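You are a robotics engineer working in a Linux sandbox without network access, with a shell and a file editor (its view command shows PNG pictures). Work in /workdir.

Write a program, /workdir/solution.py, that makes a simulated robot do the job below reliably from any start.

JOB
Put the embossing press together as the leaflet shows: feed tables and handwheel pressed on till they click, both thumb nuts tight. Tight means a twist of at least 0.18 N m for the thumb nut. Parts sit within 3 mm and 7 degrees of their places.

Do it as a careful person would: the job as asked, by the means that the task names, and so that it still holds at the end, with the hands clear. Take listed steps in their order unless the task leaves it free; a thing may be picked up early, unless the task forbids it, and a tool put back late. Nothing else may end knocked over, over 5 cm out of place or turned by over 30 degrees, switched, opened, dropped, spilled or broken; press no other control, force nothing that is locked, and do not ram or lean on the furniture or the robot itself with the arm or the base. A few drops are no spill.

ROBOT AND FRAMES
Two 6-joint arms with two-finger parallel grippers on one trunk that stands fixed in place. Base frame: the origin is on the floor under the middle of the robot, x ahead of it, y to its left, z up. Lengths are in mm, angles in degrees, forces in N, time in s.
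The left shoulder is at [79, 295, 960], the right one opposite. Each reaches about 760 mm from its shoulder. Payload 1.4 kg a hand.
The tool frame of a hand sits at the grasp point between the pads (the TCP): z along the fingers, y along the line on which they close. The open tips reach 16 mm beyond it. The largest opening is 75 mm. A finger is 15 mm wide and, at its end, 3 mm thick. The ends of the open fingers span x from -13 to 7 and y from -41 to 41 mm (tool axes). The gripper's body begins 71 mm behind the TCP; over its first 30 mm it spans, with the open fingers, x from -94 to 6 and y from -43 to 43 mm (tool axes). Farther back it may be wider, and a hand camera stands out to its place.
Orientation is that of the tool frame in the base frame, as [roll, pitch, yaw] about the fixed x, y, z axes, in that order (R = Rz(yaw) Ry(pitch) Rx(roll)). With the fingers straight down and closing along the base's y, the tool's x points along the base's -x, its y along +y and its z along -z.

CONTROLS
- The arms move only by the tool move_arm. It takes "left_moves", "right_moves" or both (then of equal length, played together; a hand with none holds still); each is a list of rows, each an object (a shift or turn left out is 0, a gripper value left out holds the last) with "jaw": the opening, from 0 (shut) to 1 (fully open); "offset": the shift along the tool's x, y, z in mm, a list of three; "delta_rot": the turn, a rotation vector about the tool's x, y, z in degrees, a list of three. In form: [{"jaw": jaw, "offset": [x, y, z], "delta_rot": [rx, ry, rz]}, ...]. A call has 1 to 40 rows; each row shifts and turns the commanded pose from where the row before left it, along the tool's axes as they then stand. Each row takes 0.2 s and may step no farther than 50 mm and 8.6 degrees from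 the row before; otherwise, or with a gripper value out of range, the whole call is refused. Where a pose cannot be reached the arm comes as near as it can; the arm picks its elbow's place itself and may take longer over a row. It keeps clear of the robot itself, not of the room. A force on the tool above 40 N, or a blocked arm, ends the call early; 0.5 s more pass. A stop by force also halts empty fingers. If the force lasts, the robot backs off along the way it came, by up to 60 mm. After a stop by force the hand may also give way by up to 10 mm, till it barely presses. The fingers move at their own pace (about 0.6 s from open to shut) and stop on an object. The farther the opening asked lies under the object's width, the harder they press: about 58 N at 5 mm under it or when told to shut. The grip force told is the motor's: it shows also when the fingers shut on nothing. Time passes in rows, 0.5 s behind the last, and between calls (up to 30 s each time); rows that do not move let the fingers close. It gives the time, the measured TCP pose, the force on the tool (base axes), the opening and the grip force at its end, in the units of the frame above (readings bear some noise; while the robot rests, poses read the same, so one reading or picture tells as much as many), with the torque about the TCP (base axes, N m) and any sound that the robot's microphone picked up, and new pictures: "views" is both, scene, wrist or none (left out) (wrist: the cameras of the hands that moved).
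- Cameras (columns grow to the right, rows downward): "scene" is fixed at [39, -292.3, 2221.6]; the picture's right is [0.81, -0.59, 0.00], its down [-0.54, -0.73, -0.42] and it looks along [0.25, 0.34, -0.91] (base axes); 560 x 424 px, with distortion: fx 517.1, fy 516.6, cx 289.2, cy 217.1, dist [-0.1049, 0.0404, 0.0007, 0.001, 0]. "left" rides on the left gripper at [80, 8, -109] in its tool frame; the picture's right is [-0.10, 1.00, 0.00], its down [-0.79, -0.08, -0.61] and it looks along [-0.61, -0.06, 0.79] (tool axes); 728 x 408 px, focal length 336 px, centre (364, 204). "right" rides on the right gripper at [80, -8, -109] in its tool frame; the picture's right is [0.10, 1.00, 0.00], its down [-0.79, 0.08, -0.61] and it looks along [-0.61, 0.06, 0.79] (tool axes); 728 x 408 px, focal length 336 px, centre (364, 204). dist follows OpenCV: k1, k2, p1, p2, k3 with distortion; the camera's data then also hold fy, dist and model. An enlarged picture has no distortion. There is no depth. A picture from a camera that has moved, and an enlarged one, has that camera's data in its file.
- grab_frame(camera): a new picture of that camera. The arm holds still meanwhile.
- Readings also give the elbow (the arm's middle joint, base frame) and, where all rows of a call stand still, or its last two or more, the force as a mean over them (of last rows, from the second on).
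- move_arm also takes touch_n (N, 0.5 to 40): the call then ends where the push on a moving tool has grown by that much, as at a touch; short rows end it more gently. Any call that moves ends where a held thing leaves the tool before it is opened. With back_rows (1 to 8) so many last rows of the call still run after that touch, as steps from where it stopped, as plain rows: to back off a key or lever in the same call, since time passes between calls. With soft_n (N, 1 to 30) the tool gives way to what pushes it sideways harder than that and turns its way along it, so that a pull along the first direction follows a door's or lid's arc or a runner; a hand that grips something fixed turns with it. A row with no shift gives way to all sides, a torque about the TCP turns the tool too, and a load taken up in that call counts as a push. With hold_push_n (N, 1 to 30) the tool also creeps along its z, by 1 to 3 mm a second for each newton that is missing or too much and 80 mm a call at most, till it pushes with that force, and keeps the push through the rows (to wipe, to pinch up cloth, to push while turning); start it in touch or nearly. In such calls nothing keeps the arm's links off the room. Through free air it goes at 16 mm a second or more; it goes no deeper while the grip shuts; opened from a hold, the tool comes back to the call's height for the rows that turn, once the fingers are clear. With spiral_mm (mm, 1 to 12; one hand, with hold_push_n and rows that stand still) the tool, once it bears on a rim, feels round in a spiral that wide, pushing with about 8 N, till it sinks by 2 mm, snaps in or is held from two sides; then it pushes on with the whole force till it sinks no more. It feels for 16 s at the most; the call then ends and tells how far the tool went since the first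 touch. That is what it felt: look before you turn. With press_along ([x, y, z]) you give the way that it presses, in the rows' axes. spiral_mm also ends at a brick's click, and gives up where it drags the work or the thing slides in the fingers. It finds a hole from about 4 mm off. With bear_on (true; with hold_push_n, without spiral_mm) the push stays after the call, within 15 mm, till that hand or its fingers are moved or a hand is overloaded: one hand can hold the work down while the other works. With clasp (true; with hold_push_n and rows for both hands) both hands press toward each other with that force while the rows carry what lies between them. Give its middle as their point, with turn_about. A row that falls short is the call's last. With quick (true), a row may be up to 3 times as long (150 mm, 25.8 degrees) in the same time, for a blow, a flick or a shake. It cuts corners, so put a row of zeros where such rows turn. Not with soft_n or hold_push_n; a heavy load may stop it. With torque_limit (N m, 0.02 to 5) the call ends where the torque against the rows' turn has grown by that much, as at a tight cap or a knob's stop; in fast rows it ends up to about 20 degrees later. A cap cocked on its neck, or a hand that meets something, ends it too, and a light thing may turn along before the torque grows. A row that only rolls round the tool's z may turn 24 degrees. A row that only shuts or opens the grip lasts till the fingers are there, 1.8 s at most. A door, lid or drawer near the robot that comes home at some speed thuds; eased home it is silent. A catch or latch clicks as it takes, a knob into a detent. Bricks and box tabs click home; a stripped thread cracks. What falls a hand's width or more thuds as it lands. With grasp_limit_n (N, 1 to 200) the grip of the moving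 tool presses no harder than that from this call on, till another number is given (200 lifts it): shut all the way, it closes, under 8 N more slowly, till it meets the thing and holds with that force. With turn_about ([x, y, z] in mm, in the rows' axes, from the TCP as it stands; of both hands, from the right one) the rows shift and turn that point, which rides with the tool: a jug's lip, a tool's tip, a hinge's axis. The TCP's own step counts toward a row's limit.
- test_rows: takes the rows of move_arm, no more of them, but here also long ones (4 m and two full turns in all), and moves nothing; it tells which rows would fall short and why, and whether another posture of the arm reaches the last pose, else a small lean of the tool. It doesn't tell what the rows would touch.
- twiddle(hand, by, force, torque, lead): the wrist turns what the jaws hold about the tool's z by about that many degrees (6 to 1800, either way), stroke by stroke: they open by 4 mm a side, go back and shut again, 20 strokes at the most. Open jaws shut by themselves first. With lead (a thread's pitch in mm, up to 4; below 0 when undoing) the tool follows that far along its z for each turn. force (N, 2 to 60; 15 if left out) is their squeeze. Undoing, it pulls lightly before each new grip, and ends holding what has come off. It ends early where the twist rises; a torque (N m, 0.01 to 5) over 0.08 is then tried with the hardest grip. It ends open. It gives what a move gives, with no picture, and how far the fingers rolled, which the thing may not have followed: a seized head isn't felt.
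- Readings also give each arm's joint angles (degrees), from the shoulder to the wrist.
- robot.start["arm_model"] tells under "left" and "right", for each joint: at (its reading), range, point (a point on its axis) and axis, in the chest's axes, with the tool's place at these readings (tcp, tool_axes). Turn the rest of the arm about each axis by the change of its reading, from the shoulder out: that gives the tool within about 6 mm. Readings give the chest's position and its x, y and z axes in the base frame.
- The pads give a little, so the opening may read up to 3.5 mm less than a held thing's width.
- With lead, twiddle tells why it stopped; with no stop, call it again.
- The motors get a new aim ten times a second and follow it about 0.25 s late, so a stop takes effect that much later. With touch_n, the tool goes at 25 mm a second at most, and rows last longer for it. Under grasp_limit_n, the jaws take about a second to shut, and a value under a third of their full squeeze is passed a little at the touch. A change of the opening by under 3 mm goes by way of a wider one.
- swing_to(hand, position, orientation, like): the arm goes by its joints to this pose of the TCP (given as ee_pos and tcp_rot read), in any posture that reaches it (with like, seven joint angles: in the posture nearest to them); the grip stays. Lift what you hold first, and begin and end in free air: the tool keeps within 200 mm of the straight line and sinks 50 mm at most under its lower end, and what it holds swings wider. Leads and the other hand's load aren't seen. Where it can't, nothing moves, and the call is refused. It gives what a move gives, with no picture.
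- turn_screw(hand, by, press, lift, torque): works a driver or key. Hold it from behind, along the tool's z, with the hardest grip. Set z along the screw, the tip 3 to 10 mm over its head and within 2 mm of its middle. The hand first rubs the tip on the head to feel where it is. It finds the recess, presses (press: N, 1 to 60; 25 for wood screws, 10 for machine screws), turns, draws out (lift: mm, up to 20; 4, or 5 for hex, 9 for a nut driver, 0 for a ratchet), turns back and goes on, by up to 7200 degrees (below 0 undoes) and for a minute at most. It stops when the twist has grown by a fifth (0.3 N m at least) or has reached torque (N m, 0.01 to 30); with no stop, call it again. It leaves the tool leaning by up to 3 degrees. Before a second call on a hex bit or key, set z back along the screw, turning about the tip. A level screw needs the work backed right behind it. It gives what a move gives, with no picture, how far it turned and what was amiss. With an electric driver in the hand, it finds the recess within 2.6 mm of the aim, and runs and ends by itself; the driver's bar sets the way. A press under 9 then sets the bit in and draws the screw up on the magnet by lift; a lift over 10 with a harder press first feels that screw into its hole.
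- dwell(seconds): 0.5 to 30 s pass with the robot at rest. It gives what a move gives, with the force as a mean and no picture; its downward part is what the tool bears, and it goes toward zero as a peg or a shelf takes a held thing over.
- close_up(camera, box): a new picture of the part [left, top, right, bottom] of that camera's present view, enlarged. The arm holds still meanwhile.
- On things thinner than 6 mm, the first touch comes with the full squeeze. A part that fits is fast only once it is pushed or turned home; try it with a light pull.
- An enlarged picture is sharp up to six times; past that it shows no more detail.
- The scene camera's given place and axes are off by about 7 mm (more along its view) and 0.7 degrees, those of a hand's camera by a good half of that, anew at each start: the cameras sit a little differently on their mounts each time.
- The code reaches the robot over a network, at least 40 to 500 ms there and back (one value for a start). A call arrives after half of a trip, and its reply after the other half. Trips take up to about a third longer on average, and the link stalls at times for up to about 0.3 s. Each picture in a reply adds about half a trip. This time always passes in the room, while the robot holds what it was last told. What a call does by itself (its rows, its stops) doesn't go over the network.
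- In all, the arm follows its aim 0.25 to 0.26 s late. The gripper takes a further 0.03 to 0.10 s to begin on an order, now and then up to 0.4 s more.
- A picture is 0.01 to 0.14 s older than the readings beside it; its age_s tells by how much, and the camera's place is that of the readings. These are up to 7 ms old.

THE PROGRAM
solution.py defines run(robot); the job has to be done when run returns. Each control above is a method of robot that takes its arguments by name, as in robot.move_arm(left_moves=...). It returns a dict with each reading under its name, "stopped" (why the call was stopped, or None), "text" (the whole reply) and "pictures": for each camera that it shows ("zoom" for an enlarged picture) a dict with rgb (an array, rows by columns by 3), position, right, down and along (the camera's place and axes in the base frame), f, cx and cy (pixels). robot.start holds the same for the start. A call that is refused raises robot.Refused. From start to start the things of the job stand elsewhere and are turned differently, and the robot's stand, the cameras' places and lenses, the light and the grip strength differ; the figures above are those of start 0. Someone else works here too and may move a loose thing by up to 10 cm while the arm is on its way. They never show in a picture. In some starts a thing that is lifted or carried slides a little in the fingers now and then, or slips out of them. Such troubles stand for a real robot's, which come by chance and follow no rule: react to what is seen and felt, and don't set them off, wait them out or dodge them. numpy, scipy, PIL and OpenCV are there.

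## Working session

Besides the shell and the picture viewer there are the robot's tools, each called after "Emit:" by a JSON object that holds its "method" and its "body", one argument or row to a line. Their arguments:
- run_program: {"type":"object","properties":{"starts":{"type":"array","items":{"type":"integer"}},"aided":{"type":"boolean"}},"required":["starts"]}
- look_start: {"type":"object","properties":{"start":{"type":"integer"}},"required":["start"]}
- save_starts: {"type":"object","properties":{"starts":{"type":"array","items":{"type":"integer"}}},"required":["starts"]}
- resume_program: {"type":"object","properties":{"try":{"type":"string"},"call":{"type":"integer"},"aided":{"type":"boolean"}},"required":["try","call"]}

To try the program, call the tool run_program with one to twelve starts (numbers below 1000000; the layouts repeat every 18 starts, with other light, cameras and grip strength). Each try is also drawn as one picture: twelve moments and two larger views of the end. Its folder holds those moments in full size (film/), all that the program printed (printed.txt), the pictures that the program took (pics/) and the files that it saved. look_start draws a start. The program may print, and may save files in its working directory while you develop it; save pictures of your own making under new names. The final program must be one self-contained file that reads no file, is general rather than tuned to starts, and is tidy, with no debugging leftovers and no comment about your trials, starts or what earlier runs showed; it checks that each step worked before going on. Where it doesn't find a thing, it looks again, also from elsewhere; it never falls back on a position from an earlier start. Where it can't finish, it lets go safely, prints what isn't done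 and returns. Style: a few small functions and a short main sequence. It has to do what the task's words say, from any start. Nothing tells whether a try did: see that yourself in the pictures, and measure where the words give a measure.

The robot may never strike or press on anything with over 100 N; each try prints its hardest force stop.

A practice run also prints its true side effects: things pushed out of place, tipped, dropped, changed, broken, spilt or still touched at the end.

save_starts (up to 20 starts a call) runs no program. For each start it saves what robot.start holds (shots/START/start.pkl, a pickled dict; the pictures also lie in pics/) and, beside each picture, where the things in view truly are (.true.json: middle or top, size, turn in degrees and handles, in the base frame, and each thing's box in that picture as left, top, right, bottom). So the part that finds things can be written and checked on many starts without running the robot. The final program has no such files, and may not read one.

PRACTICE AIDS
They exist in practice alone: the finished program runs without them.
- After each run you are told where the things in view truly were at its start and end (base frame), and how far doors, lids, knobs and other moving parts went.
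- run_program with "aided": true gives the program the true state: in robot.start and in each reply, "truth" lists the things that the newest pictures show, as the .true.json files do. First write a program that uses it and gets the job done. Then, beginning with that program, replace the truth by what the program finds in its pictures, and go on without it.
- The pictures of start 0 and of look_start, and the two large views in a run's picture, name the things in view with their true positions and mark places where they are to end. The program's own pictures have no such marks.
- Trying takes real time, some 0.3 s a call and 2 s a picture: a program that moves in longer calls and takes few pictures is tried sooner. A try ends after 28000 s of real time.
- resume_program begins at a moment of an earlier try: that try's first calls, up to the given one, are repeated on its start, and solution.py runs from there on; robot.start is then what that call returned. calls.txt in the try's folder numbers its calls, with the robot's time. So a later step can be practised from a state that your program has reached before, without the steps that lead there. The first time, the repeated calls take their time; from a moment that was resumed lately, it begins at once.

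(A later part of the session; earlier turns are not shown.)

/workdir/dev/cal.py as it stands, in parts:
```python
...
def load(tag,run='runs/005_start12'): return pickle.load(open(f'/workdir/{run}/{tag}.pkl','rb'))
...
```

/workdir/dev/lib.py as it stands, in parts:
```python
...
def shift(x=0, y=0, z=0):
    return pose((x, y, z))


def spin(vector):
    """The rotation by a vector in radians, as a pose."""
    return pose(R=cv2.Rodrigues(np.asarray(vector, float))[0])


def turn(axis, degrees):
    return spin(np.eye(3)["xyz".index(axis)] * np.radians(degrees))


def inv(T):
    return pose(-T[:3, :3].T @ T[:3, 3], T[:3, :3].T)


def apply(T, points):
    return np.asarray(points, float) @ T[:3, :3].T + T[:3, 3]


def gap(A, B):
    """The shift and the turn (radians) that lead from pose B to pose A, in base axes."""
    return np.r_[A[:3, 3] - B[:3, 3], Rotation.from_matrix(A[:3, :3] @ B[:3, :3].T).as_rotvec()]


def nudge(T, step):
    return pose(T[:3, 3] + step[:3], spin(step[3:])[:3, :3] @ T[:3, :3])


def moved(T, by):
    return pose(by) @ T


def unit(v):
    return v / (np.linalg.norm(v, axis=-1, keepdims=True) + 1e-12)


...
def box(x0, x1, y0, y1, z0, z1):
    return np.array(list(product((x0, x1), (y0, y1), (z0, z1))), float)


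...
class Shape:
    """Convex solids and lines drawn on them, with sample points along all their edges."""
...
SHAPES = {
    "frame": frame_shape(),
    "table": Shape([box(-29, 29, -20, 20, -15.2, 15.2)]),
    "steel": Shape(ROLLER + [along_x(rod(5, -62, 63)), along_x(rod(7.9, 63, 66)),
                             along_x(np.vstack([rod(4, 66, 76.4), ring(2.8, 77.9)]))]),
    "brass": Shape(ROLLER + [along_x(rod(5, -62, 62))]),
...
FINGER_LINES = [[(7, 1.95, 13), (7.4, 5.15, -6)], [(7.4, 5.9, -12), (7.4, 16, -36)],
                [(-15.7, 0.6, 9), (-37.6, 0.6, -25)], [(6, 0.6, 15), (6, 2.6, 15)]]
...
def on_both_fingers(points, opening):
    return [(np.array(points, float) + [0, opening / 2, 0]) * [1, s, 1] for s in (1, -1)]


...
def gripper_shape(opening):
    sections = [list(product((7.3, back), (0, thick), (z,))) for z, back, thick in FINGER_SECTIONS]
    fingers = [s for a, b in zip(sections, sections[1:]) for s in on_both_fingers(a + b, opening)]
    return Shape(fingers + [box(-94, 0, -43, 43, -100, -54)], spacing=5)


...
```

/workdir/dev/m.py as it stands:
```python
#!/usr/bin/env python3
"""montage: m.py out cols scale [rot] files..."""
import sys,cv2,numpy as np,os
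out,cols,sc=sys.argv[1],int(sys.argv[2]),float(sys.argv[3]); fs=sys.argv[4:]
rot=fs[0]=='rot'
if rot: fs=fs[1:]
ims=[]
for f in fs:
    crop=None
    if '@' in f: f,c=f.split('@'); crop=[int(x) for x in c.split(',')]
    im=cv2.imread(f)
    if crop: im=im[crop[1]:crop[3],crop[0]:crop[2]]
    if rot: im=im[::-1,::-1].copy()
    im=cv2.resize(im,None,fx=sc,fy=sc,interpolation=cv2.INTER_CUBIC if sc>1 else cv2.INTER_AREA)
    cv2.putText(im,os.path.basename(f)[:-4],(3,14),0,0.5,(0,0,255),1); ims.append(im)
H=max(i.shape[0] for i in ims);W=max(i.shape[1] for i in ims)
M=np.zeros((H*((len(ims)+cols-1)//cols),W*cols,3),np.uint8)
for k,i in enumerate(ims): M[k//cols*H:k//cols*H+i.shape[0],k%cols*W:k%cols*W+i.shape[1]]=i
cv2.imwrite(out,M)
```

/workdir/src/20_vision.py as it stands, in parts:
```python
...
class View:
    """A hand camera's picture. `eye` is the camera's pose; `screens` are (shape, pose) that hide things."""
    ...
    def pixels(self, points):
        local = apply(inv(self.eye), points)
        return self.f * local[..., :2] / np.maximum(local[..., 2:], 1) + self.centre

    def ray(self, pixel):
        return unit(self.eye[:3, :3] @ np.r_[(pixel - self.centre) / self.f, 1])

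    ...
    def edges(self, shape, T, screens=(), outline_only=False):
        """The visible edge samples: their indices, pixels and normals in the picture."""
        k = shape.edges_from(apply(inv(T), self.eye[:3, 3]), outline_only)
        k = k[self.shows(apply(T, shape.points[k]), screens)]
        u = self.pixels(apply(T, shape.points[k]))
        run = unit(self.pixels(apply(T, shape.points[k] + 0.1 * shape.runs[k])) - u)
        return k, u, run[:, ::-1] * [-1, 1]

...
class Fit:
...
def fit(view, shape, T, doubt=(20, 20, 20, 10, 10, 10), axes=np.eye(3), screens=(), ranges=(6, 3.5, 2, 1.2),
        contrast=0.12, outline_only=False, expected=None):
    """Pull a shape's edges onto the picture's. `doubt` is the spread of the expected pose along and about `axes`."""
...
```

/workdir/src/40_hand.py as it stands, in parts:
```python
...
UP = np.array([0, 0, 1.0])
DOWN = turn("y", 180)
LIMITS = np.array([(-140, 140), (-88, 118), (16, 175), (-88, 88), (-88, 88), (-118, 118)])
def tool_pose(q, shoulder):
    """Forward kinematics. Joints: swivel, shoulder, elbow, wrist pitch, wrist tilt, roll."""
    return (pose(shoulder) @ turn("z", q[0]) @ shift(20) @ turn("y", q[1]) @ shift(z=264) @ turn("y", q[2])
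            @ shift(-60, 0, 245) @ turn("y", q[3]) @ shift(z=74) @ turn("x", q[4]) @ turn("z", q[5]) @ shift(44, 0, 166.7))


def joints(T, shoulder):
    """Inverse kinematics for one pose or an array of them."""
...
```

```bash
cd /workdir; python3 - <<'E'
import pickle,numpy as np,cv2,sys
sys.path.insert(0,'dev')
exec(open('src/10_geometry.py').read()+open('src/20_vision.py').read()+open('src/40_hand.py').read())
np.set_printoptions(precision=3,suppress=True,linewidth=150)
for s in (0,3,7,16):
    st=pickle.load(open(f'shots/{s}/start.pkl','rb'))
    if s==0: print({k:(v if k not in('pictures','arm_model','text') else '..') for k,v in st.items()}); print({k:(v if k!='rgb' else v.shape) for k,v in st['pictures']['left'].items()})
    print(s,[ (k,st['pictures'][k]['f'],st['pictures'][k]['cx'],'dist' in st['pictures'][k],st['pictures'][k]['rgb'].shape) for k in('left','right')],st['chest position'],st['arm_model']['left']['point'][0])
ims=[]
for t in ['table0','table1','block0','block2','nut0','nut1','wheel0','wheel1','bridge1','steel1','brass0','frame2']:
    d=pickle.load(open(f'runs/005_start12/{t}.pkl','rb')); ims.append(cv2.resize(d['z']['rgb'][::-1,::-1,::-1],None,fx=.6,fy=.6,interpolation=cv2.INTER_AREA))
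print({k:(v if k!='rgb' else v.shape) for k,v in d['z'].items()})
cv2.imwrite('dev/a.png',np.vstack([np.hstack(ims[i:i+4]) for i in range(0,12,4)]))
E
```

```text
{'stopped': None, 'text': '..', 't': 0.0, 'left_ee_pos': [327.1, 219.7, 993.4], 'left_tcp_rot': [-179.5, 0.2, 179.9], 'left_force': [0.2, 0.3, -0.5], 'left_torque': [0.01, 0.01, 0.0], 'left_grip_width': 75.2, 'left_grasp_force': 0.0, 'left_joint angles': [14.3, 10.5, 0.0, 90.0, 79.2, 89.6, 14.2], 'left_elbow': [126.2, 284.0, 1219.9], 'right_ee_pos': [295.9, -406.8, 991.3], 'right_tcp_rot': [-179.6, -0.5, 179.9], 'right_force': [-0.3, -0.1, 0.0], 'right_torque': [0.0, 0.0, -0.02], 'right_grip_width': 74.7, 'right_grasp_force': 0.1, 'right_joint angles': [-20.5, 6.3, 0.0, 95.5, 78.5, 90.6, -20.5], 'right_elbow': [104.6, -314.6, 1221.3], 'chest position': [-0.2, 0.1, 960.0], 'chest axes': [[1.0, -0.0002, 0.0], [0.0002, 1.0, 0.0], [0.0, 0.0, 1.0]], 'pictures': '..', 'arm_model': '..'}
{'position': array([ 246.6,  228.2, 1102. ]), 'right': array([ 0.1  ,  0.995, -0.008]), 'down': array([ 0.784, -0.074,  0.617]), 'along': array([ 0.613, -0.068, -0.787]), 'f': 335.6, 'cx': 364.0, 'cy': 204.0, 'age_s': 0.087, 'rgb': (408, 728, 3)}
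0 [('left', 335.6, 364.0, False, (408, 728, 3)), ('right', 335.6, 364.0, False, (408, 728, 3))] [-0.2, 0.1, 960.0] [60.0, 300.0, -40.9]
3 [('left', 335.6, 364.0, False, (408, 728, 3)), ('right', 335.6, 364.0, False, (408, 728, 3))] [-0.0, -0.1, 960.0] [60.0, 300.0, -40.9]
7 [('left', 335.6, 364.0, False, (408, 728, 3)), ('right', 335.6, 364.0, False, (408, 728, 3))] [-0.0, -0.1, 960.0] [60.0, 300.0, -40.9]
16 [('left', 335.6, 364.0, False, (408, 728, 3)), ('right', 335.6, 364.0, False, (408, 728, 3))] [-0.0, 0.1, 960.1] [60.0, 300.0, -40.9]
{'position': array([ 394.6,  182.2, 1043.5]), 'right': array([ 0.996, -0.09 ,  0.005]), 'down': array([-0.074, -0.789,  0.609]), 'along': array([-0.051, -0.607, -0.793]), 'f': 569.6, 'cx': 363.2, 'cy': 205.7, 'age_s': 0.046, 'rgb': (408, 728, 3)}
```

View /workdir/dev/a.png

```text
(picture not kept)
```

```bash
cd /workdir; cat dev/cal4.py | head -80; cat runs/009_start30/calls.txt | head -20; cat runs/005_start12/solution.py | sed -n '/^def run/,$p'
```

```text
from cal import *
from base import R_of
from scipy.optimize import least_squares
def tool(r,n): return pose(r[n+'_ee_pos'],R_of(r[n+'_tcp_rot']))
def lines(p,w):
    g=type('G',(),p)
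    L=[[(g.f0,g.t0,g.z0-2),(g.f1,g.t1,-6)],[(g.f1,g.t2,-12),(g.f1,g.t3,-36)],[(g.b0,0,g.z0-6),(g.b1,0,-25)],[(g.f0-1,0,g.z0),(g.f0-1,2,g.z0)]]
    L=[np.array(l,float)+[0,w/2+g.gap,0] for l in L]
    return L+[l*[1,-1,1] for l in L]
def mk(p,w): return Shape([box(500,501,0,1,0,1)],[(l,(1,0,0)) for l in lines(p,w)],step=.7)
par=dict(z0=15,f0=7,f1=7,t0=2.7,t1=6,t2=8,t3=17,b0=-10,b1=-38,gap=0)
data=[]
for n in('left','right'):
    for j in(1,.5,0):
        l=load(f'jaw_{n}_{j}','runs/006_start12')
        for pic in(l['z'],l['r']['pictures'][n]):
            v=View(pic); data.append((n,v,inv(v.T)@tool(l['r'],n),j*75,))
        print(l['r'][n+'_grip_width'],end=' ')
off={}
for n in('left','right'):
    best=[]
    for x in(-4,0,4):
      for y in(-4,0,4):
        _,v,T,w=[d for d in data if d[0]==n][1]
        T1,s=fit(v,mk(par,w),pose(T[:3,3]+[x,y,0],T[:3,:3]),prior=(5,.001),sigmas=(8,5,3,2)); best.append((s,(inv(T)@T1)[:3,3]))
    off[n]=max(best,key=lambda x:x[0])[1]
names=[k for k in par if k not in('z0','f0')]
x=np.r_[[par[k] for k in names],off['left'],off['right']]; x0=x.copy()
for sg in(8,6,4,3,2,1.5,1.2):
    obs=[]
    for n,v,T,w in data:
        p={**par,**dict(zip(names,x))}; sh=mk(p,w); Tn=T@pose(x[-6:-3] if n=='left' else x[-3:])
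        k=v.visible(sh,Tn); k=k[sh.P[k,0]<100]
        if w==0: k=k[sh.P[k,0]>0]
        Pc,u,nn=v.project(sh,Tn,k); at,st=v.steps(u,nn,int(2.5*sg)+1); r,wt=pick(at,st,np.zeros(len(k)),sg); obs.append((sh,k,u+r[:,None]*nn,nn,np.sqrt(wt)))
    def res(x):
        p={**par,**dict(zip(names,x))}; out=[(x-x0)*.3]
        for (n,v,T,w),(sh,k,u,nn,wt) in zip(data,obs):
            V=np.vstack([box(500,501,0,1,0,1)]+lines(p,w)); P=V[sh.I[k]]*(1-sh.t[k])+V[sh.J[k]]*sh.t[k]
            out.append(((v.px(apply(T@pose(x[-6:-3] if n=='left' else x[-3:]),P))-u)*nn).sum(1)*wt)
        return np.concatenate(out)
    x=least_squares(res,x).x
par.update(zip(names,x)); print({k:round(float(v),2) for k,v in par.items()},x[-6:],[round(float((o[4]**2).mean()),2) for o in obs])
sheet([draw(v,[(mk(par,w),T@pose(x[-6:-3] if n=='left' else x[-3:]))]) for n,v,T,w in [data[i] for i in(2,6)]],'dev/a.png')
D=[];sh=mk(par,75)
for s in range(18):
    d=pickle.load(open(f'shots/{s}/start.pkl','rb'))
    for n in('left','right'):
        v=View(d['pictures'][n]); T=inv(v.T)@tool(d,n)
        T1,sc=max([fit(v,sh,pose(T[:3,3]+[a,b,0],T[:3,:3]),prior=(5,.001),sigmas=(8,5,3,2,1.2)) for a in(-4,0,4) for b in(-4,0,4)],key=lambda x:x[1])
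        D.append(np.r_[(inv(T)@T1)[:3,3],sc])
D=np.array(D); print(D.mean(0),D.std(0),D[:,3].min(),D[24:26],D.min(0),D.max(0))
1 1.7 s move_arm
2 3.9 s move_arm
3 5.8 s move_arm
4 7.4 s move_arm
5 9.3 s move_arm
6 11.1 s move_arm
7 12.9 s move_arm
8 14.6 s move_arm
9 16.5 s move_arm
10 18.2 s move_arm
11 20.1 s move_arm
12 21.7 s move_arm
13 23.6 s move_arm
14 25.3 s move_arm
15 27.2 s move_arm
16 28.9 s move_arm
17 30.8 s move_arm
18 32.4 s move_arm
19 34.3 s move_arm
20 35.9 s move_arm
def run(robot):
    A={n:Arm(robot,n) for n in('left','right')}; K={n:Kin(robot.start,n) for n in A}
    def view(tag,n,T,d,yaw,pitch,zoom,roll=0):
        a=A[n]; T=np.array(T,float)
        R=Rz(yaw)@Ry(-pitch)@Rx(roll)@DOWN
        c,al=cam_in_tool(n); p=T-R@(c+d*al)
        q,m=K[n].ik(p,R)
        if m<1 or p[2]<815: print('skip',tag,m,p.round()); return
        top=max(a.p[2],p[2],900)
        rows=a.rows([*a.p[:2],top],a.R)+a.rows([*p[:2],top],R)+a.rows(p,R)+[{}]*2
        r=robot.move_arm(**{n+'_moves':rows},views='wrist')
        if r['stopped']: print(tag,r['stopped'])
        pic=r['pictures'][n]; u=proj(pic,T)[0]; w,h=364/zoom,204/zoom
        z=robot.close_up(camera=n,box=[int(u[0]-w),int(u[1]-h),int(u[0]+w),int(u[1]+h)])
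        keep(tag,dict(r=r,z=z['pictures']['zoom'],box=[int(u[0]-w),int(u[1]-h),int(u[0]+w),int(u[1]+h)],hand=n,cmd=(p,R)))
    A['right'].go([250,-350,990],DOWN)
    F=[380,0,805]
    for i,(y,p,d) in enumerate([(0,0,300),(-45,0,300),(-90,0,300),(-130,0,300),(-90,30,300),(-35,30,300)]): view(f'frame{i}','left',F,d,y,p,1.7)
    for i,(y,p,d) in enumerate([(0,0,230),(-60,10,230),(60,0,230)]): view(f'steel{i}','left',[351,182,780],d,y,p,2.3)
    for i,(y,p,d) in enumerate([(0,0,230),(-60,10,230)]): view(f'brass{i}','left',[416,190,780],d,y,p,2.3)
    for i,(y,p,d) in enumerate([(-40,0,230),(-100,20,230)]): view(f'table{i}','left',[262,38,781],d,y,p,2.6)
    A['left'].go([250,350,990],DOWN)
    for i,(y,p,d) in enumerate([(0,0,300),(60,0,300),(110,10,300)]): view(f'frameR{i}','right',F,d,y,p,1.7)
    for i,(y,p,d) in enumerate([(0,0,220),(-45,10,220),(10,30,260),(60,0,260)]): view(f'block{i}','right',[398,-98,775],d,y,p,3.5)
    for i,(y,p,d) in enumerate([(0,0,220),(70,0,220)]): view(f'nut{i}','right',[286,-198,774],d,y,p,3.5)
    for i,(y,p,d) in enumerate([(0,0,230),(80,15,230),(-70,15,230)]): view(f'wheel{i}','right',[341,-245,790],d,y,p,3)
    for i,(y,p,d) in enumerate([(0,0,230),(60,25,280),(-75,25,280)]): view(f'bridge{i}','right',[420,-195,780],d,y,p,2)
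```

```bash
cd /workdir; cat >> src/20_vision.py <<'E'


def edge_maps(view, bins=8):
    """For each direction of a normal, how much of an edge lies near each pixel."""
    if "edges" not in view.cache:
        gx, gy = (cv2.Sobel(view.image, -1, k, 1 - k) / 4 for k in (1, 0))
        maps = []
        for a in np.arange(bins) * np.pi / bins:
            across, along = (np.linalg.norm(gx * np.cos(b) + gy * np.sin(b), axis=2) for b in (a, a + np.pi / 2))
            m = np.maximum(across - 1.5 * along, 0).astype(np.float32) ** 2
            maps.append(cv2.GaussianBlur(cv2.dilate(m / (m + 0.15 ** 2), np.ones((3, 3))), (0, 0), 1.5))
        view.cache["edges"] = np.pad(maps, ((0, 0), (PAD, PAD), (PAD, PAD)))
    return view.cache["edges"]


PAD = 160


def slide(view, shape, T, reach, screens=()):
    """Shift a shape across the picture, by up to `reach` pixels, to where its edges match best."""
    maps, reach = edge_maps(view), min(int(reach), PAD)
    _, u, normals = view.edges(shape, T, screens)
    every = len(u) // 250 + 1
    bins = np.round(np.arctan2(normals[:, 1], normals[:, 0]) / np.pi * len(maps)).astype(int) % len(maps)
    votes = np.zeros((2 * reach + 1,) * 2, np.float32)
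    for (x, y), b in zip(u[::every].round().astype(int) + PAD, bins[::every]):
        votes += maps[b, y - reach:y + reach + 1, x - reach:x + reach + 1]
    y, x = np.unravel_index(votes.argmax(), votes.shape)
    eye, centre = view.eye[:3, 3], apply(T, shape.middle)
    swing = spin(np.cross(unit(centre - eye), view.ray(view.pixels(centre) + [x - reach, y - reach])))
    return Fit(pose(eye) @ swing @ pose(-eye) @ T, votes.max() / max(len(u[::every]), 12))
E
cat >> src/40_hand.py <<'E'


def between(A, B, step, swing):
    """Poses on the straight way from A to B, at most `step` mm and `swing` degrees apart."""
    way = gap(B, A)
    count = int(max(np.linalg.norm(way[:3]) / step, np.degrees(np.linalg.norm(way[3:])) / swing) - 1e-6) + 1
    return [nudge(A, way * (k + 1) / count) for k in range(count)]


class Hand:
    """One arm. `read` and `aim` are the poses that its motors report and were told; `pose` is where it truly is."""

    def __init__(self, robot, side):
        self.robot, self.side = robot, side
        self.shoulder = np.array([60, 300 if side == "left" else -300, 960.0])
        self.bias, self.held = np.zeros(6), None
        self.note(robot.start)
        self.aim = self.read
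        self.mount_camera(robot.start["pictures"][side])

    def note(self, reply):
        position, rotation, force, self.width = (reply[f"{self.side}_{key}"] for key in ("ee_pos", "tcp_rot", "force", "grip_width"))
        self.read = pose(position, Rotation.from_euler("xyz", rotation, degrees=True).as_matrix())
        self.force = np.array(force)
        return reply

    def mount_camera(self, picture):
        """Find how the camera sits from where it sees the fingers."""
        axes = Rotation.from_matrix(np.c_[picture["right"], picture["down"], picture["along"]]).as_matrix()
        nominal = inv(self.read) @ pose(picture["position"], axes)
        lines = [(line, (1, 0, 0)) for points in FINGER_LINES for line in on_both_fingers(points, self.width)]
        view, fingers = View(picture, nominal), Shape([], lines, spacing=0.7)
        fits = [fit(view, fingers, shift(x, y), (4, 4, 4, 0.03, 0.03, 0.03), ranges=(8, 5, 3, 2, 1.2))
                for x, y in product((-4, 0, 4), repeat=2)]
        self.mount = inv(max(fits, key=lambda f: f.score).T) @ nominal
        self.wide = {key: picture[key] for key in ("f", "cx", "cy")}

    @property
    def q(self):
        return joints(self.read, self.shoulder)

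    @property
    def pose(self):
        return tool_pose(self.q + self.bias, self.shoulder)

    def solve(self, T):
        """The joint readings at which the tool truly has a pose."""
        return joints(T, self.shoulder) - self.bias

    def margin(self, T):
        """How many degrees the joints have to spare at a pose; below zero it is out of reach."""
        q = self.solve(T)
        return np.minimum(q - LIMITS[:, 0], LIMITS[:, 1] - q).min(-1)

    def reading_for(self, T):
        return tool_pose(self.solve(T), self.shoulder)

    def follow(self, aims, step=45, swing=8, opening=None, rest=0, **options):
        """Command the tool through these aims, and tell why it stopped early, if it did."""
        aims = [T for A, B in zip([self.aim, *aims], aims) for T in between(A, B, step, swing)]
        aims += [aims[-1] if aims else self.aim] * rest
        for first in range(0, len(aims), 40):
            chunk, rows = aims[first:first + 40], []
            for A, B in zip([self.aim, *chunk], chunk):
                row = gap(inv(A) @ B, np.eye(4))
                rows.append({"offset": row[:3].round(3).tolist(), "delta_rot": np.degrees(row[3:]).round(4).tolist()})
            if opening is not None:
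                rows[0]["jaw"] = float(np.clip(opening / 75, 0, 1))
            stopped = self.note(self.robot.move_arm(**{f"{self.side}_moves": rows}, **options))["stopped"]
            self.aim = self.read if stopped else chunk[-1]
            if stopped:
                return stopped

    def screens(self):
        held = [(SHAPES[self.held.kind], self.pose @ self.held.grip)] if self.held else []
        return [(gripper_shape(round(self.width)), self.pose)] + held

    def look(self, points=None, border=25):
        """A picture, enlarged around these points if any are given."""
        if points is None:
            picture = self.note(self.robot.grab_frame(camera=self.side))["pictures"][self.side]
        else:
            half = np.array([self.wide["cx"], self.wide["cy"]])
            local = apply(inv(self.pose @ self.mount), points)
            u = np.clip(self.wide["f"] * local[:, :2] / np.maximum(local[:, 2:], 1), -half, half)
            reach = half * np.clip(((np.ptp(u, axis=0) / 2 + border) / half).max(), 0.2, 0.98)
            centre = half + np.clip((u.min(0) + u.max(0)) / 2, reach - half, half - reach)
            area = np.r_[centre - reach, centre + reach].round().astype(int).tolist()
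            picture = self.note(self.robot.close_up(camera=self.side, box=area))["pictures"]["zoom"]
        return View(picture, self.pose @ self.mount, self.screens()[:1])
E
cat > dev/dbg.py <<'E'


import pickle, time
np.set_printoptions(precision=2, suppress=True, linewidth=170)
LOG = open("log.txt", "w")
def log(*a): print(*a, file=LOG, flush=True)
def six(g): return np.r_[g[:3], np.degrees(g[3:])]
COUNT = [0]
def draw(view, items, tag, keep=True):
    im = view.rgb[:, :, ::-1].copy()
    for i, (shape, T) in enumerate(items):
        for u in view.edges(shape, T, [x for j, x in enumerate(items) if j != i])[1]:
            cv2.circle(im, (int(round(u[0] * 8)), int(round(u[1] * 8))), 4, [(0, 0, 255), (0, 255, 0), (0, 255, 255)][i % 3], -1, cv2.LINE_AA, 3)
    COUNT[0] += 1
    cv2.imwrite(f"o{COUNT[0]:03d}_{tag}.png", im[::-1, ::-1])
    if keep: pickle.dump(dict(rgb=view.rgb, f=view.f, cx=view.centre[0] + .5, cy=view.centre[1] + .5, eye=view.eye, tool=view.screens[0][1], items=[T for _, T in items]), open(f"o{COUNT[0]:03d}_{tag}.pkl", "wb"))
E
cat > dev/x1.py <<'E'
class Part:
    def __init__(s, kind, T): s.kind, s.T, s.grip = kind, T, None
SEAT = dict(table=shift(0,37.1,27.5), steel=shift(0,0,30.2), block=shift(50,0,44.7), brass=shift(0,0,59.2), bridge=shift(0,0,77.2), nut=shift(50,13.5,95.2), wheel=shift(75,0,30.2))
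def travel(h, T, opening=None):
    a, b = joints(h.aim, h.shoulder), h.solve(T)
    assert h.margin(T) > 0, (h.solve(T), T[:3,3])
    n = int(np.abs(a-b).max()/5)+1
    st = h.follow([tool_pose(a+(b-a)*(k+1)/n, h.shoulder) for k in range(n)], opening=opening, rest=1)
    if st: log('travel stopped', st)
def viewpose(h, target, d, yaw, pitch=0):
    R = turn('z',yaw)@turn('y',-pitch)@DOWN
    return pose(np.array(target)-apply(R@h.mount,[0,0,d]), R[:3,:3])
def find(view, shape, T, reach, rolls=(0,), screens=(), **kw):
    eye = view.eye[:3,3]; ax = unit(T[:3,3]-eye)
    return max((fit(view, shape, slide(view, shape, pose(T[:3,3])@spin(ax*np.radians(a))@pose(R=T[:3,:3]), reach, screens).T, screens=screens, **kw) for a in rolls), key=lambda f: f.score)
def calib(h, F, yaws):
    S = []
    for y in yaws:
        travel(h, viewpose(h, F[:3,3]+[0,0,40], 290, y))
        v = h.look(apply(F, SHAPES['frame'].corners), 45)
        f = find(v, SHAPES['frame'], F, 90, (-5,0,5))
        log('calib', h.side, y, round(f.score,2), six(gap(f.T, F)))
        S.append((h.q, inv(h.pose)@f.T))
        res = lambda x: np.r_[x/[1,1,1,3,3,3]*.5, np.concatenate([six(gap(tool_pose(q+x, h.shoulder)@r, F))/[2,2,2,.5,.5,.5] for q, r in S])]
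        h.bias = least_squares(res, h.bias).x
        log('  bias', h.bias, res(h.bias)[6:].reshape(-1,6)*[2,2,2,.5,.5,.5])
def land(h, T, lag=None, tries=1, up=12, side=6, tol=.35, **kw):
    """slow diagonal approach with learnt lag"""
    goal = h.reading_for(T)
    tang = unit(np.cross(UP, goal[:3,3]-h.shoulder))
    lag = np.zeros(6) if lag is None else lag
    for k in range(tries):
        aim = nudge(goal, lag)
        h.follow(between(h.aim, moved(aim, UP*up+tang*side), 15, 4)+between(moved(aim, UP*up+tang*side), aim, 2, 2), rest=1, **kw)
        e = gap(goal, h.read); lag = lag+e*(1 if k == 0 else .6)
        log('   land', six(e), h.force)
        if np.abs(e[:2]).max() < tol and abs(e[2]) < 1.5 and np.degrees(np.abs(e[3:]).max()) < .6: break
    return lag
def pick(h, p, G, opening, screens=()):
    sh = SHAPES[p.kind]
    travel(h, moved(p.T@G, UP*max(60, 900-(p.T@G)[2,3]) ), opening=75)
    lag = land(h, moved(p.T@G, UP*45))
    v = h.look(apply(p.T, sh.corners), 35)
    f = find(v, sh, p.T, 60, doubt=(10,10,3,2,2,10)); draw(v, [(sh, f.T)], 'pick_'+p.kind)
    log('pick', p.kind, round(f.score,2), six(gap(f.T, p.T))); p.T = f.T
    lag = land(h, moved(p.T@G, UP*14), lag, 2, tol=1, opening=opening)
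    lag = land(h, p.T@G, lag, 2, side=2, tol=1)
    h.follow([], opening=0, rest=4); log('shut', h.width, h.reply[h.side+'_grasp_force'], h.force)
    p.grip = inv(h.pose)@p.T; h.held = p
    h.follow([moved(h.aim, UP*20)], step=5)
    h.follow([moved(h.aim, UP*(905-h.aim[2,3]))], step=25, rest=1); log('lifted', h.width, h.force)
def measure(h, p, W, tag, first=False):
    sh = SHAPES[p.kind]; P = h.pose@p.grip
    v = h.look(np.vstack([apply(P, sh.corners), apply(W['F'], box(-60,60,-60,60,12,50))]), 10)
    oth = [(SHAPES[o.kind], W['F']@o.seat) for o in W['in']]
    g = fit(v, sh, P, (3,2,3,1.5,6,1.5), h.pose[:3,:3], ranges=(10,6,3.5,2,1.2) if first else (3,2,1.2))
    f = find(v, SHAPES['frame'], W['F'], 40 if first else 12, screens=oth+[(sh, g.T)], doubt=(5,5,5,2,2,3))
    log('measure', tag, round(g.score,2), six(gap(inv(h.pose)@g.T, p.grip)), round(f.score,2), six(gap(f.T, W['F'])))
    p.grip = inv(h.pose)@g.T; W['F'] = f.T
    draw(v, [(SHAPES['frame'], f.T), (sh, g.T)]+oth, tag)
    e = six(gap(inv(f.T)@g.T, p.seat)); log('   off seat', e)
    return e
def setup(robot):
    H = [Hand(robot, s) for s in ('left','right')]
    for h in H:
        def note(reply, h=h, old=h.note): h.reply = reply; return old(reply)
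        h.note = note
    return H
E
cat > dev/e1.py <<'E'
def run(robot):
    L, R = setup(robot)
    W = {'F': shift(380,0,766)@turn('z',-90), 'in': []}
    calib(R, W['F'], (0,60,110)); travel(R, shift(230,-380,980)@DOWN)
    calib(L, W['F'], (0,-60,-120))
    pickle.dump(dict(bias=[L.bias,R.bias], mount=[L.mount,R.mount]), open('cal.pkl','wb'))
    p = Part('table', shift(262,38,781.2)@turn('z',121-180)); p.seat = turn('z',180)@SEAT['table']@turn('z',180)
    G = shift(0,0,10)@turn('z',90)@DOWN
    log(L.solve(p.T@G), L.solve(W['F']@p.seat@G))
    pick(L, p, G, 75)
    goal = lambda z: W['F']@shift(z=z)@p.seat@inv(p.grip)
    travel(L, goal(115)); lag = land(L, goal(30))
    measure(L, p, W, 'a', True)
    lag = land(L, goal(9), lag, 4); measure(L, p, W, 'b')
    lag = land(L, goal(7), lag, 4); measure(L, p, W, 'c')
    for k in range(16):
        L.follow([moved(L.aim, -UP*3)], step=1.5, rest=2)
        log('down', k, six(gap(inv(W['F'])@L.pose@p.grip, p.seat)), L.force, [l for l in L.reply['text'].split('\n') if 'sound' in l or 'click' in l])
    log(L.reply['text'], list(L.reply))
    measure(L, p, W, 'd')
E
cat > dev/x.sh <<'E'
#!/bin/bash
cd /workdir; cat src/[0-8]*.py > dev/lib.py; cat dev/lib.py dev/dbg.py "$@" > solution.py; python3 -m py_compile solution.py
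E
chmod +x dev/x.sh; dev/x.sh dev/x1.py dev/e1.py; python3 - <<'E'
import sys,pickle,os; os.chdir('/tmp'); sys.path.insert(0,'/workdir')
from solution import *
class Rb: start=pickle.load(open('/workdir/shots/12/start.pkl','rb'))
L,R=setup(Rb); print(L.mount,R.mount)
F=shift(380,0,766)@turn('z',-90)
for h,ys in((R,(0,60,110)),(L,(0,-60,-120))): print([h.margin(viewpose(h,F[:3,3]+[0,0,40],290,y)) for y in ys])
seat=turn('z',180)@SEAT['table']@turn('z',180); G=shift(0,0,10)@turn('z',90)@DOWN
print(L.solve(shift(262,38,781.2)@turn('z',121-180)@G),L.solve(F@seat@G),L.solve(F@shift(z=115)@seat@G),F@seat@G)
E
```

```text
[[  -0.1    -0.79   -0.61   80.92]
 [   1.     -0.08   -0.06    7.24]
 [  -0.     -0.61    0.79 -103.96]
 [   0.      0.      0.      1.  ]] [[   0.1    -0.79   -0.61   81.9 ]
 [   1.      0.08    0.06   -9.01]
 [  -0.     -0.61    0.79 -102.76]
 [   0.      0.      0.      1.  ]]
[np.float64(16.247275101606647), np.float64(16.691265695746367), np.float64(11.642468473820003)]
[np.float64(16.63480367202486), np.float64(16.941485298245524), np.float64(10.038249644149758)]
[-44.95  28.13 115.26  36.6   -0.   -75.95] [-42.54  46.41  80.18  53.42  -0.   -42.54] [-42.54  40.5   63.61  75.89  -0.   -42.54] [[ -1.    0.    0.  342.9]
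 [  0.    1.   -0.    0. ]
 [ -0.    0.   -1.  803.5]
 [  0.    0.    0.    1. ]]
```

Emit:
{"method": "run_program", "body": {
  "starts": [12]
}}

```text
start 12: the program crashed; ended at 3 s after 2 calls; force stops 0; side effects: none; picture: runs/010_start12/film.png
truly, at the start (base frame, mm): press frame middle [380.0, 0.0, 814.0], turned -90.0 degrees; steel roller middle [351.0, 182.0, 780.0], turned 180.0 degrees; brass roller middle [416.0, 190.0, 780.0], turned 180.0 degrees; bearing block middle [224.0, -40.0, 770.0], turned -100.0 degrees; bearing block middle [398.0, -98.0, 775.0], turned -174.0 degrees; bridge bar middle [420.0, -195.0, 778.0], turned -90.0 degrees; feed table middle [222.0, 217.0, 780.0], turned -177.0 degrees; thumb nut middle [286.0, -198.0, 774.0], turned 142.0 degrees; feed table middle [262.0, 38.0, 781.0], turned 121.0 degrees; thumb nut middle [226.0, -174.0, 770.0], turned 59.0 degrees; handwheel middle [341.0, -245.0, 790.0], turned 180.0 degrees; grey kit board middle [345.0, 0.0, 765.0], turned -90.0 degrees; rest block middle [420.0, -195.0, 773.0], turned -90.0 degrees; cutting plate middle [545.0, 181.0, 761.0], turned -85.0 degrees; tag die middle [512.0, -149.0, 764.0], turned -98.0 degrees; tree die middle [517.0, -203.0, 764.0], turned -84.0 degrees
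truly, at the end (base frame, mm): press frame middle [380.0, 0.0, 814.0], turned -90.0 degrees; steel roller middle [351.0, 182.0, 780.0], turned 180.0 degrees; brass roller middle [416.0, 190.0, 780.0], turned 180.0 degrees; bearing block middle [224.0, -40.0, 770.0], turned -100.0 degrees; bearing block middle [398.0, -98.0, 775.0], turned -174.0 degrees; bridge bar middle [420.0, -195.0, 778.0], turned -90.0 degrees; feed table middle [222.0, 217.0, 780.0], turned -177.0 degrees; thumb nut middle [286.0, -198.0, 774.0], turned 142.0 degrees; feed table middle [262.0, 38.0, 781.0], turned 121.0 degrees; thumb nut middle [226.0, -174.0, 770.0], turned 59.0 degrees; handwheel middle [341.0, -245.0, 790.0], turned 180.0 degrees; grey kit board middle [345.0, 0.0, 765.0], turned -90.0 degrees; rest block middle [420.0, -195.0, 773.0], turned -90.0 degrees; tag die middle [512.0, -149.0, 764.0], turned -98.0 degrees; frosted plastic shim middle [565.0, -35.0, 760.0], turned -97.0 degrees; cutting plate middle [545.0, 181.0, 761.0], turned -85.0 degrees
Traceback (most recent call last):
  File "solution.py", line 507, in run
    calib(R, W['F'], (0,60,110)); travel(R, shift(230,-380,980)@DOWN)
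    ~~~~~^^^^^^^^^^^^^^^^^^^^^^^
  File "solution.py", line 455, in calib
    v = h.look(apply(F, SHAPES['frame'].corners), 45)
  File "solution.py", line 418, in look
    picture = self.note(self.robot.close_up(camera=self.side, box=area))["pictures"]["zoom"]
              ~~~~~~~~~^^^^^^^^^^^^^^^^^^^^^^^^^^^^^^^^^^^^^^^^^^^^^^^^^
  File "solution.py", line 501, in note
    def note(reply, h=h, old=h.note): h.reply = reply; return old(reply)
                                                              ~~~^^^^^^^
  File "solution.py", line 351, in note
    position, rotation, force, self.width = (reply[f"{self.side}_{key}"] for key in ("ee_pos", "tcp_rot", "force", "grip_width"))
    ^^^^^^^^^^^^^^^^^^^^^^^^^^^^^^^^^^^^^
  File "solution.py", line 351, in <genexpr>
    position, rotation, force, self.width = (reply[f"{self.side}_{key}"] for key in ("ee_pos", "tcp_rot", "force", "grip_width"))
                                             ~~~~~^^^^^^^^^^^^^^^^^^^^^^
KeyError: 'right_ee_pos'
```

```bash
cd /workdir; python3 - <<'E'
s=open('src/40_hand.py').read()
s=s.replace('picture = self.note(self.robot.grab_frame(camera=self.side))["pictures"][self.side]','picture = self.robot.grab_frame(camera=self.side)["pictures"][self.side]')
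s=s.replace('picture = self.note(self.robot.close_up(camera=self.side, box=area))["pictures"]["zoom"]','picture = self.robot.close_up(camera=self.side, box=area)["pictures"]["zoom"]')
open('src/40_hand.py','w').write(s)
E
dev/x.sh dev/x1.py dev/e1.py
```

```text
(no output)
```

Emit:
{"method": "run_program", "body": {
  "starts": [12]
}}

```text
start 12: the program ran to its end; ended at 128 s after 53 calls; force stops 0; side effects: press table1 is still touched; press frame is still touched; picture: runs/011_start12/film.png
truly, at the start (base frame, mm): press frame middle [380.0, 0.0, 814.0], turned -90.0 degrees; steel roller middle [351.0, 182.0, 780.0], turned 180.0 degrees; brass roller middle [416.0, 190.0, 780.0], turned 180.0 degrees; bearing block middle [224.0, -40.0, 770.0], turned -100.0 degrees; bearing block middle [398.0, -98.0, 775.0], turned -174.0 degrees; bridge bar middle [420.0, -195.0, 778.0], turned -90.0 degrees; feed table middle [222.0, 217.0, 780.0], turned -177.0 degrees; thumb nut middle [286.0, -198.0, 774.0], turned 142.0 degrees; feed table middle [262.0, 38.0, 781.0], turned 121.0 degrees; thumb nut middle [226.0, -174.0, 770.0], turned 59.0 degrees; handwheel middle [341.0, -245.0, 790.0], turned 180.0 degrees; grey kit board middle [345.0, 0.0, 765.0], turned -90.0 degrees; rest block middle [420.0, -195.0, 773.0], turned -90.0 degrees; cutting plate middle [545.0, 181.0, 761.0], turned -85.0 degrees; tag die middle [512.0, -149.0, 764.0], turned -98.0 degrees; tree die middle [517.0, -203.0, 764.0], turned -84.0 degrees
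truly, at the end (base frame, mm): press frame middle [381.0, -8.0, 818.0], turned -90.0 degrees; steel roller middle [351.0, 180.0, 780.0], turned 180.0 degrees; brass roller middle [416.0, 188.0, 780.0], turned 180.0 degrees; bearing block middle [224.0, -40.0, 770.0], turned -100.0 degrees; bearing block middle [399.0, -100.0, 775.0], turned -174.0 degrees; bridge bar middle [421.0, -197.0, 778.0], turned -90.0 degrees; feed table middle [222.0, 215.0, 780.0], turned -179.0 degrees; thumb nut middle [286.0, -200.0, 774.0], turned 142.0 degrees; feed table middle [347.0, -19.0, 806.0], turned 89.0 degrees; thumb nut middle [227.0, -174.0, 770.0], turned 58.0 degrees; handwheel middle [341.0, -247.0, 790.0], turned 180.0 degrees; grey kit board middle [346.0, -2.0, 765.0], turned -90.0 degrees; rest block middle [421.0, -197.0, 773.0], turned -90.0 degrees; tag die middle [512.0, -149.0, 764.0], turned -98.0 degrees; frosted plastic shim middle [565.0, -35.0, 760.0], turned -97.0 degrees; tree die middle [517.0, -203.0, 764.0], turned -84.0 degrees
```

```bash
cd /workdir; cd $(ls -d runs/* | tail -1); pwd; cat log.txt; ls
```

```text
/workdir/runs/011_start12
calib right 0 0.73 [  4.07 -11.5    0.74  -2.01   0.23  -0.83]
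  bias [ 0.44 -0.81  1.33 -1.83 -1.22 -0.35] [[ 0.5   0.45  0.3  -0.23  0.24 -0.02]]
calib right 60 0.77 [ 1.72 -0.15 -0.6  -0.54 -0.09 -0.24]
  bias [ 0.31 -1.09  1.69 -2.   -1.46 -0.62] [[-0.25  0.54  0.51  0.01  0.35  0.12]
 [ 0.87 -0.06 -0.15 -0.3  -0.01 -0.11]]
calib right 110 0.72 [ 1.28  0.61  0.84 -0.27 -0.15 -0.34]
  bias [ 0.24 -1.14  1.82 -2.06 -1.55 -0.81] [[-0.53  0.43  0.19  0.05  0.42  0.25]
 [ 0.46 -0.22 -0.4  -0.24  0.06  0.02]
 [ 0.92  0.38  0.67 -0.21 -0.08 -0.21]]
calib left 0 0.73 [ -4.97 -19.49   2.13  -3.77   0.26   0.22]
  bias [ 0.16  1.03 -1.19  2.4  -2.76  0.34] [[-0.49  0.49 -0.28 -0.25 -0.23 -0.02]]
calib left -60 0.71 [ 0.04  2.16  0.21 -0.24 -0.17  0.21]
  bias [ 0.02  1.32 -1.6   2.62 -2.79  0.28] [[-0.68 -0.52 -0.4  -0.16 -0.19 -0.11]
 [-0.09  1.18  0.05 -0.15 -0.12  0.13]]
calib left -120 0.7 [-1.49  3.27 -2.02 -0.07 -0.12  0.3 ]
  bias [-0.05  1.42 -1.87  2.74 -2.77  0.25] [[-0.54 -1.55  0.2  -0.21 -0.21 -0.14]
 [ 0.15  0.18  0.66 -0.21 -0.15  0.09]
 [-1.32  2.36 -1.5  -0.12 -0.15  0.26]]
[-44.91  26.72 117.14  33.87   2.77 -76.21] [-42.5   44.99  82.05  50.68   2.77 -42.8 ]
   land [-2.33  0.64 -4.    0.43  0.31  0.07] [ 0.3 -0.1  0.9]
pick table 0.84 [-0.89 -2.67 -1.47  0.18 -0.82  0.15]
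   land [-2.5   0.49 -4.63 -0.    0.57  0.06] [-0.5 -0.3  6.5]
   land [-2.8   1.39 -4.03 -0.02  0.79 -0.24] [-0.3  1.8  7.9]
   land [ -4.29   0.87 -15.17  -0.08   1.46  -0.45] [-5.2  3.8 16.4]
   land [ -4.49   0.17 -11.17  -0.6    1.73  -0.54] [-9.6  6.5 25.7]
shut 57.3 52.5 [-5.5  3.  23.8]
lifted 57.3 [-1.2  0.9 -1.8]
   land [-3.3  -1.08 -8.04  0.41  0.54  0.19] [0.9 0.3 1.6]
measure a 0.39 [ 0.27  0.15  3.4  -0.4   0.55  0.65] 0.63 [-0.48 -1.53 -1.07 -0.21 -0.43 -0.16]
   off seat [-2.13  4.34 35.82 -0.44  0.22 -0.69]
   land [-1.96 -3.56 -6.02 -0.52 -0.17 -0.22] [0.9 3.3 6.2]
   land [-1.66 -3.26 -5.32 -0.32 -0.06 -0.21] [2.7 2.7 7.8]
   land [-1.36 -3.06 -4.92 -0.52  0.03 -0.32] [0.8 5.7 8.1]
   land [-1.56 -2.86 -4.72 -0.43  0.23 -0.32] [2.9 3.5 9.5]
measure b 0.42 [-0.25 -0.52  0.68  0.15  0.12 -0.06] 0.68 [-0.55 -1.85 -0.96 -0.16  0.05 -0.09]
   off seat [-4.17  2.39 14.23  0.17  0.43  0.43]
   land [-2.24 -3.61 -6.57 -0.33  0.17 -0.45] [ 1.9  5.5 12.2]
   land [-1.94 -3.01 -5.87 -0.33  0.17 -0.35] [-1.1  8.4 14.1]
   land [-1.94 -2.61 -5.57 -0.23  0.17 -0.34] [ 0.3  8.  15.8]
   land [-1.84 -2.61 -5.37 -0.23  0.27 -0.24] [ 1.2  8.  17.9]
measure c 0.42 [-0.04  0.    0.08  0.22 -0.04  0.03] 0.68 [-0.77 -1.47 -1.32 -0.01  0.12 -0.09]
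   off seat [-4.1   2.63 13.69  0.43  0.03  0.27]
down 0 [-3.74  2.59 13.34  0.54 -0.07  0.27] [ 1.8  8.4 18.2] []
down 1 [-3.4   2.69 12.79  0.54 -0.17  0.26] [ 1.4  8.9 19.8] []
down 2 [-3.2   2.75 12.48  0.64 -0.17  0.26] [ 1.1  9.5 20.2] []
down 3 [-2.96  3.12 12.23  0.73 -0.27  0.16] [ 0.6  9.9 21.5] []
down 4 [-2.76  3.22 11.92  0.73 -0.27  0.16] [-0.5 10.  21.6] []
down 5 [-2.51  3.12 11.27  0.74 -0.37  0.15] [-2.4 12.1 22.7] []
down 6 [-2.13  3.14 10.96  0.73 -0.37  0.05] [-2.  10.4 24.3] []
down 7 [-1.88  3.4  10.81  0.83 -0.47  0.05] [-1.6 11.7 24.5] []
down 8 [-1.3   3.66 10.33  0.81 -0.67 -0.26] [-2.8 13.2 25.9] []
down 9 [-0.66  3.84  9.97  0.91 -0.77 -0.36] [-1.5 12.2 26.7] []
down 10 [-0.14  3.91  9.26  0.88 -1.07 -0.77] [-3.7 13.5 27.4] []
down 11 [ 3.86  3.86  6.04  0.56 -1.98 -1.17] [-4.7 14.  27. ] []
down 12 [ 3.81  3.29  4.27  0.47 -1.88 -1.06] [-3.7 13.7 28.6] []
down 13 [ 3.1   2.94  2.45  0.27 -1.68 -0.95] [-4.3 13.8 28.1] []
down 14 [ 3.3   2.94  2.04  0.28 -1.68 -0.95] [-4.6 14.  29.6] []
down 15 [ 3.75  2.85  1.79  0.28 -1.78 -0.95] [-4.2 15.4 31.1] []
t: 126.5
left_ee_pos: [345.0, -28.4, 822.4]
left_tcp_rot: [-171.8, 2.9, 179.7]
left_force: [-4.2, 15.4, 31.1]
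left_mean force: [-5.03, 14.15, 30.54]
left_torque: [-1.01, -1.09, 0.26]
left_grip_width: 57.0
left_grasp_force: 51.7
left_joint angles: [43.5, 42.4, 0.0, 82.8, 47.0, 86.0, 43.3]
left_elbow: [201.0, 162.8, 1155.3]
right_ee_pos: [228.1, -383.3, 986.2]
right_tcp_rot: [-178.8, -1.8, 179.2]
right_force: [-0.1, -0.3, -0.3]
right_mean force: [0.3, 0.08, 0.09]
right_torque: [-0.01, 0.0, 0.0]
right_grip_width: 74.9
right_grasp_force: 0.1
right_joint angles: [-20.3, -8.5, 0.0, 111.4, 78.4, 91.8, -19.5]
right_elbow: [40.9, -293.2, 1221.6]
left joints allow a turn about the tool's z of: [170.0, -70.0]
chest position: [-0.1, 0.5, 960.0]
chest axes: [[1.0, 0.0, 0.0005], [0.0, 1.0, -0.0004], [-0.0005, 0.0004, 1.0]] ['stopped', 'text', 't', 'left_ee_pos', 'left_tcp_rot', 'left_force', 'left_mean force', 'left_torque', 'left_grip_width', 'left_grasp_force', 'left_joint angles', 'left_elbow', 'right_ee_pos', 'right_tcp_rot', 'right_force', 'right_mean force', 'right_torque', 'right_grip_width', 'right_grasp_force', 'right_joint angles', 'right_elbow', "left joints allow a turn about the tool's z of", 'chest position', 'chest axes', 'pictures']
measure d 0.44 [ 0.16  0.43 -0.4   0.06 -0.12  0.11] 0.52 [-2.84 -3.27 -1.23  3.12  1.78  0.4 ]
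   off seat [-1.87  4.56  2.34  2.22 -4.93 -1.46]
cal.pkl
calls.txt
film
film.png
log.txt
o001_pick_table.pkl
o001_pick_table.png
o002_a.pkl
o002_a.png
o003_b.pkl
o003_b.png
o004_c.pkl
o004_c.png
o005_d.pkl
o005_d.png
pics
printed.txt
solution.py
```

```bash
cd /workdir/runs/011_start12; ls -l --time-style=full-iso | awk '{print $7,$9}'; python3 ../../dev/m.py ../../dev/a.png 2 1 o001*.png o002*.png o003*.png o005*.png
```

```text
 
21:16:47.792519702 cal.pkl
00:00:00.000000000 calls.txt
21:21:36.011906396 film
00:00:00.000000000 film.png
21:20:44.687903942 log.txt
21:17:02.603893325 o001_pick_table.pkl
21:17:02.599893325 o001_pick_table.png
21:18:00.816865556 o002_a.pkl
21:18:00.815896108 o002_a.png
21:18:35.829153339 o003_b.pkl
21:18:35.827897782 o003_b.png
21:19:11.257363121 o004_c.pkl
21:19:11.255899476 o004_c.png
21:20:44.687903942 o005_d.pkl
21:20:44.683903942 o005_d.png
21:20:44.427903930 pics
21:15:58.159142362 printed.txt
21:15:57.629182013 solution.py
```

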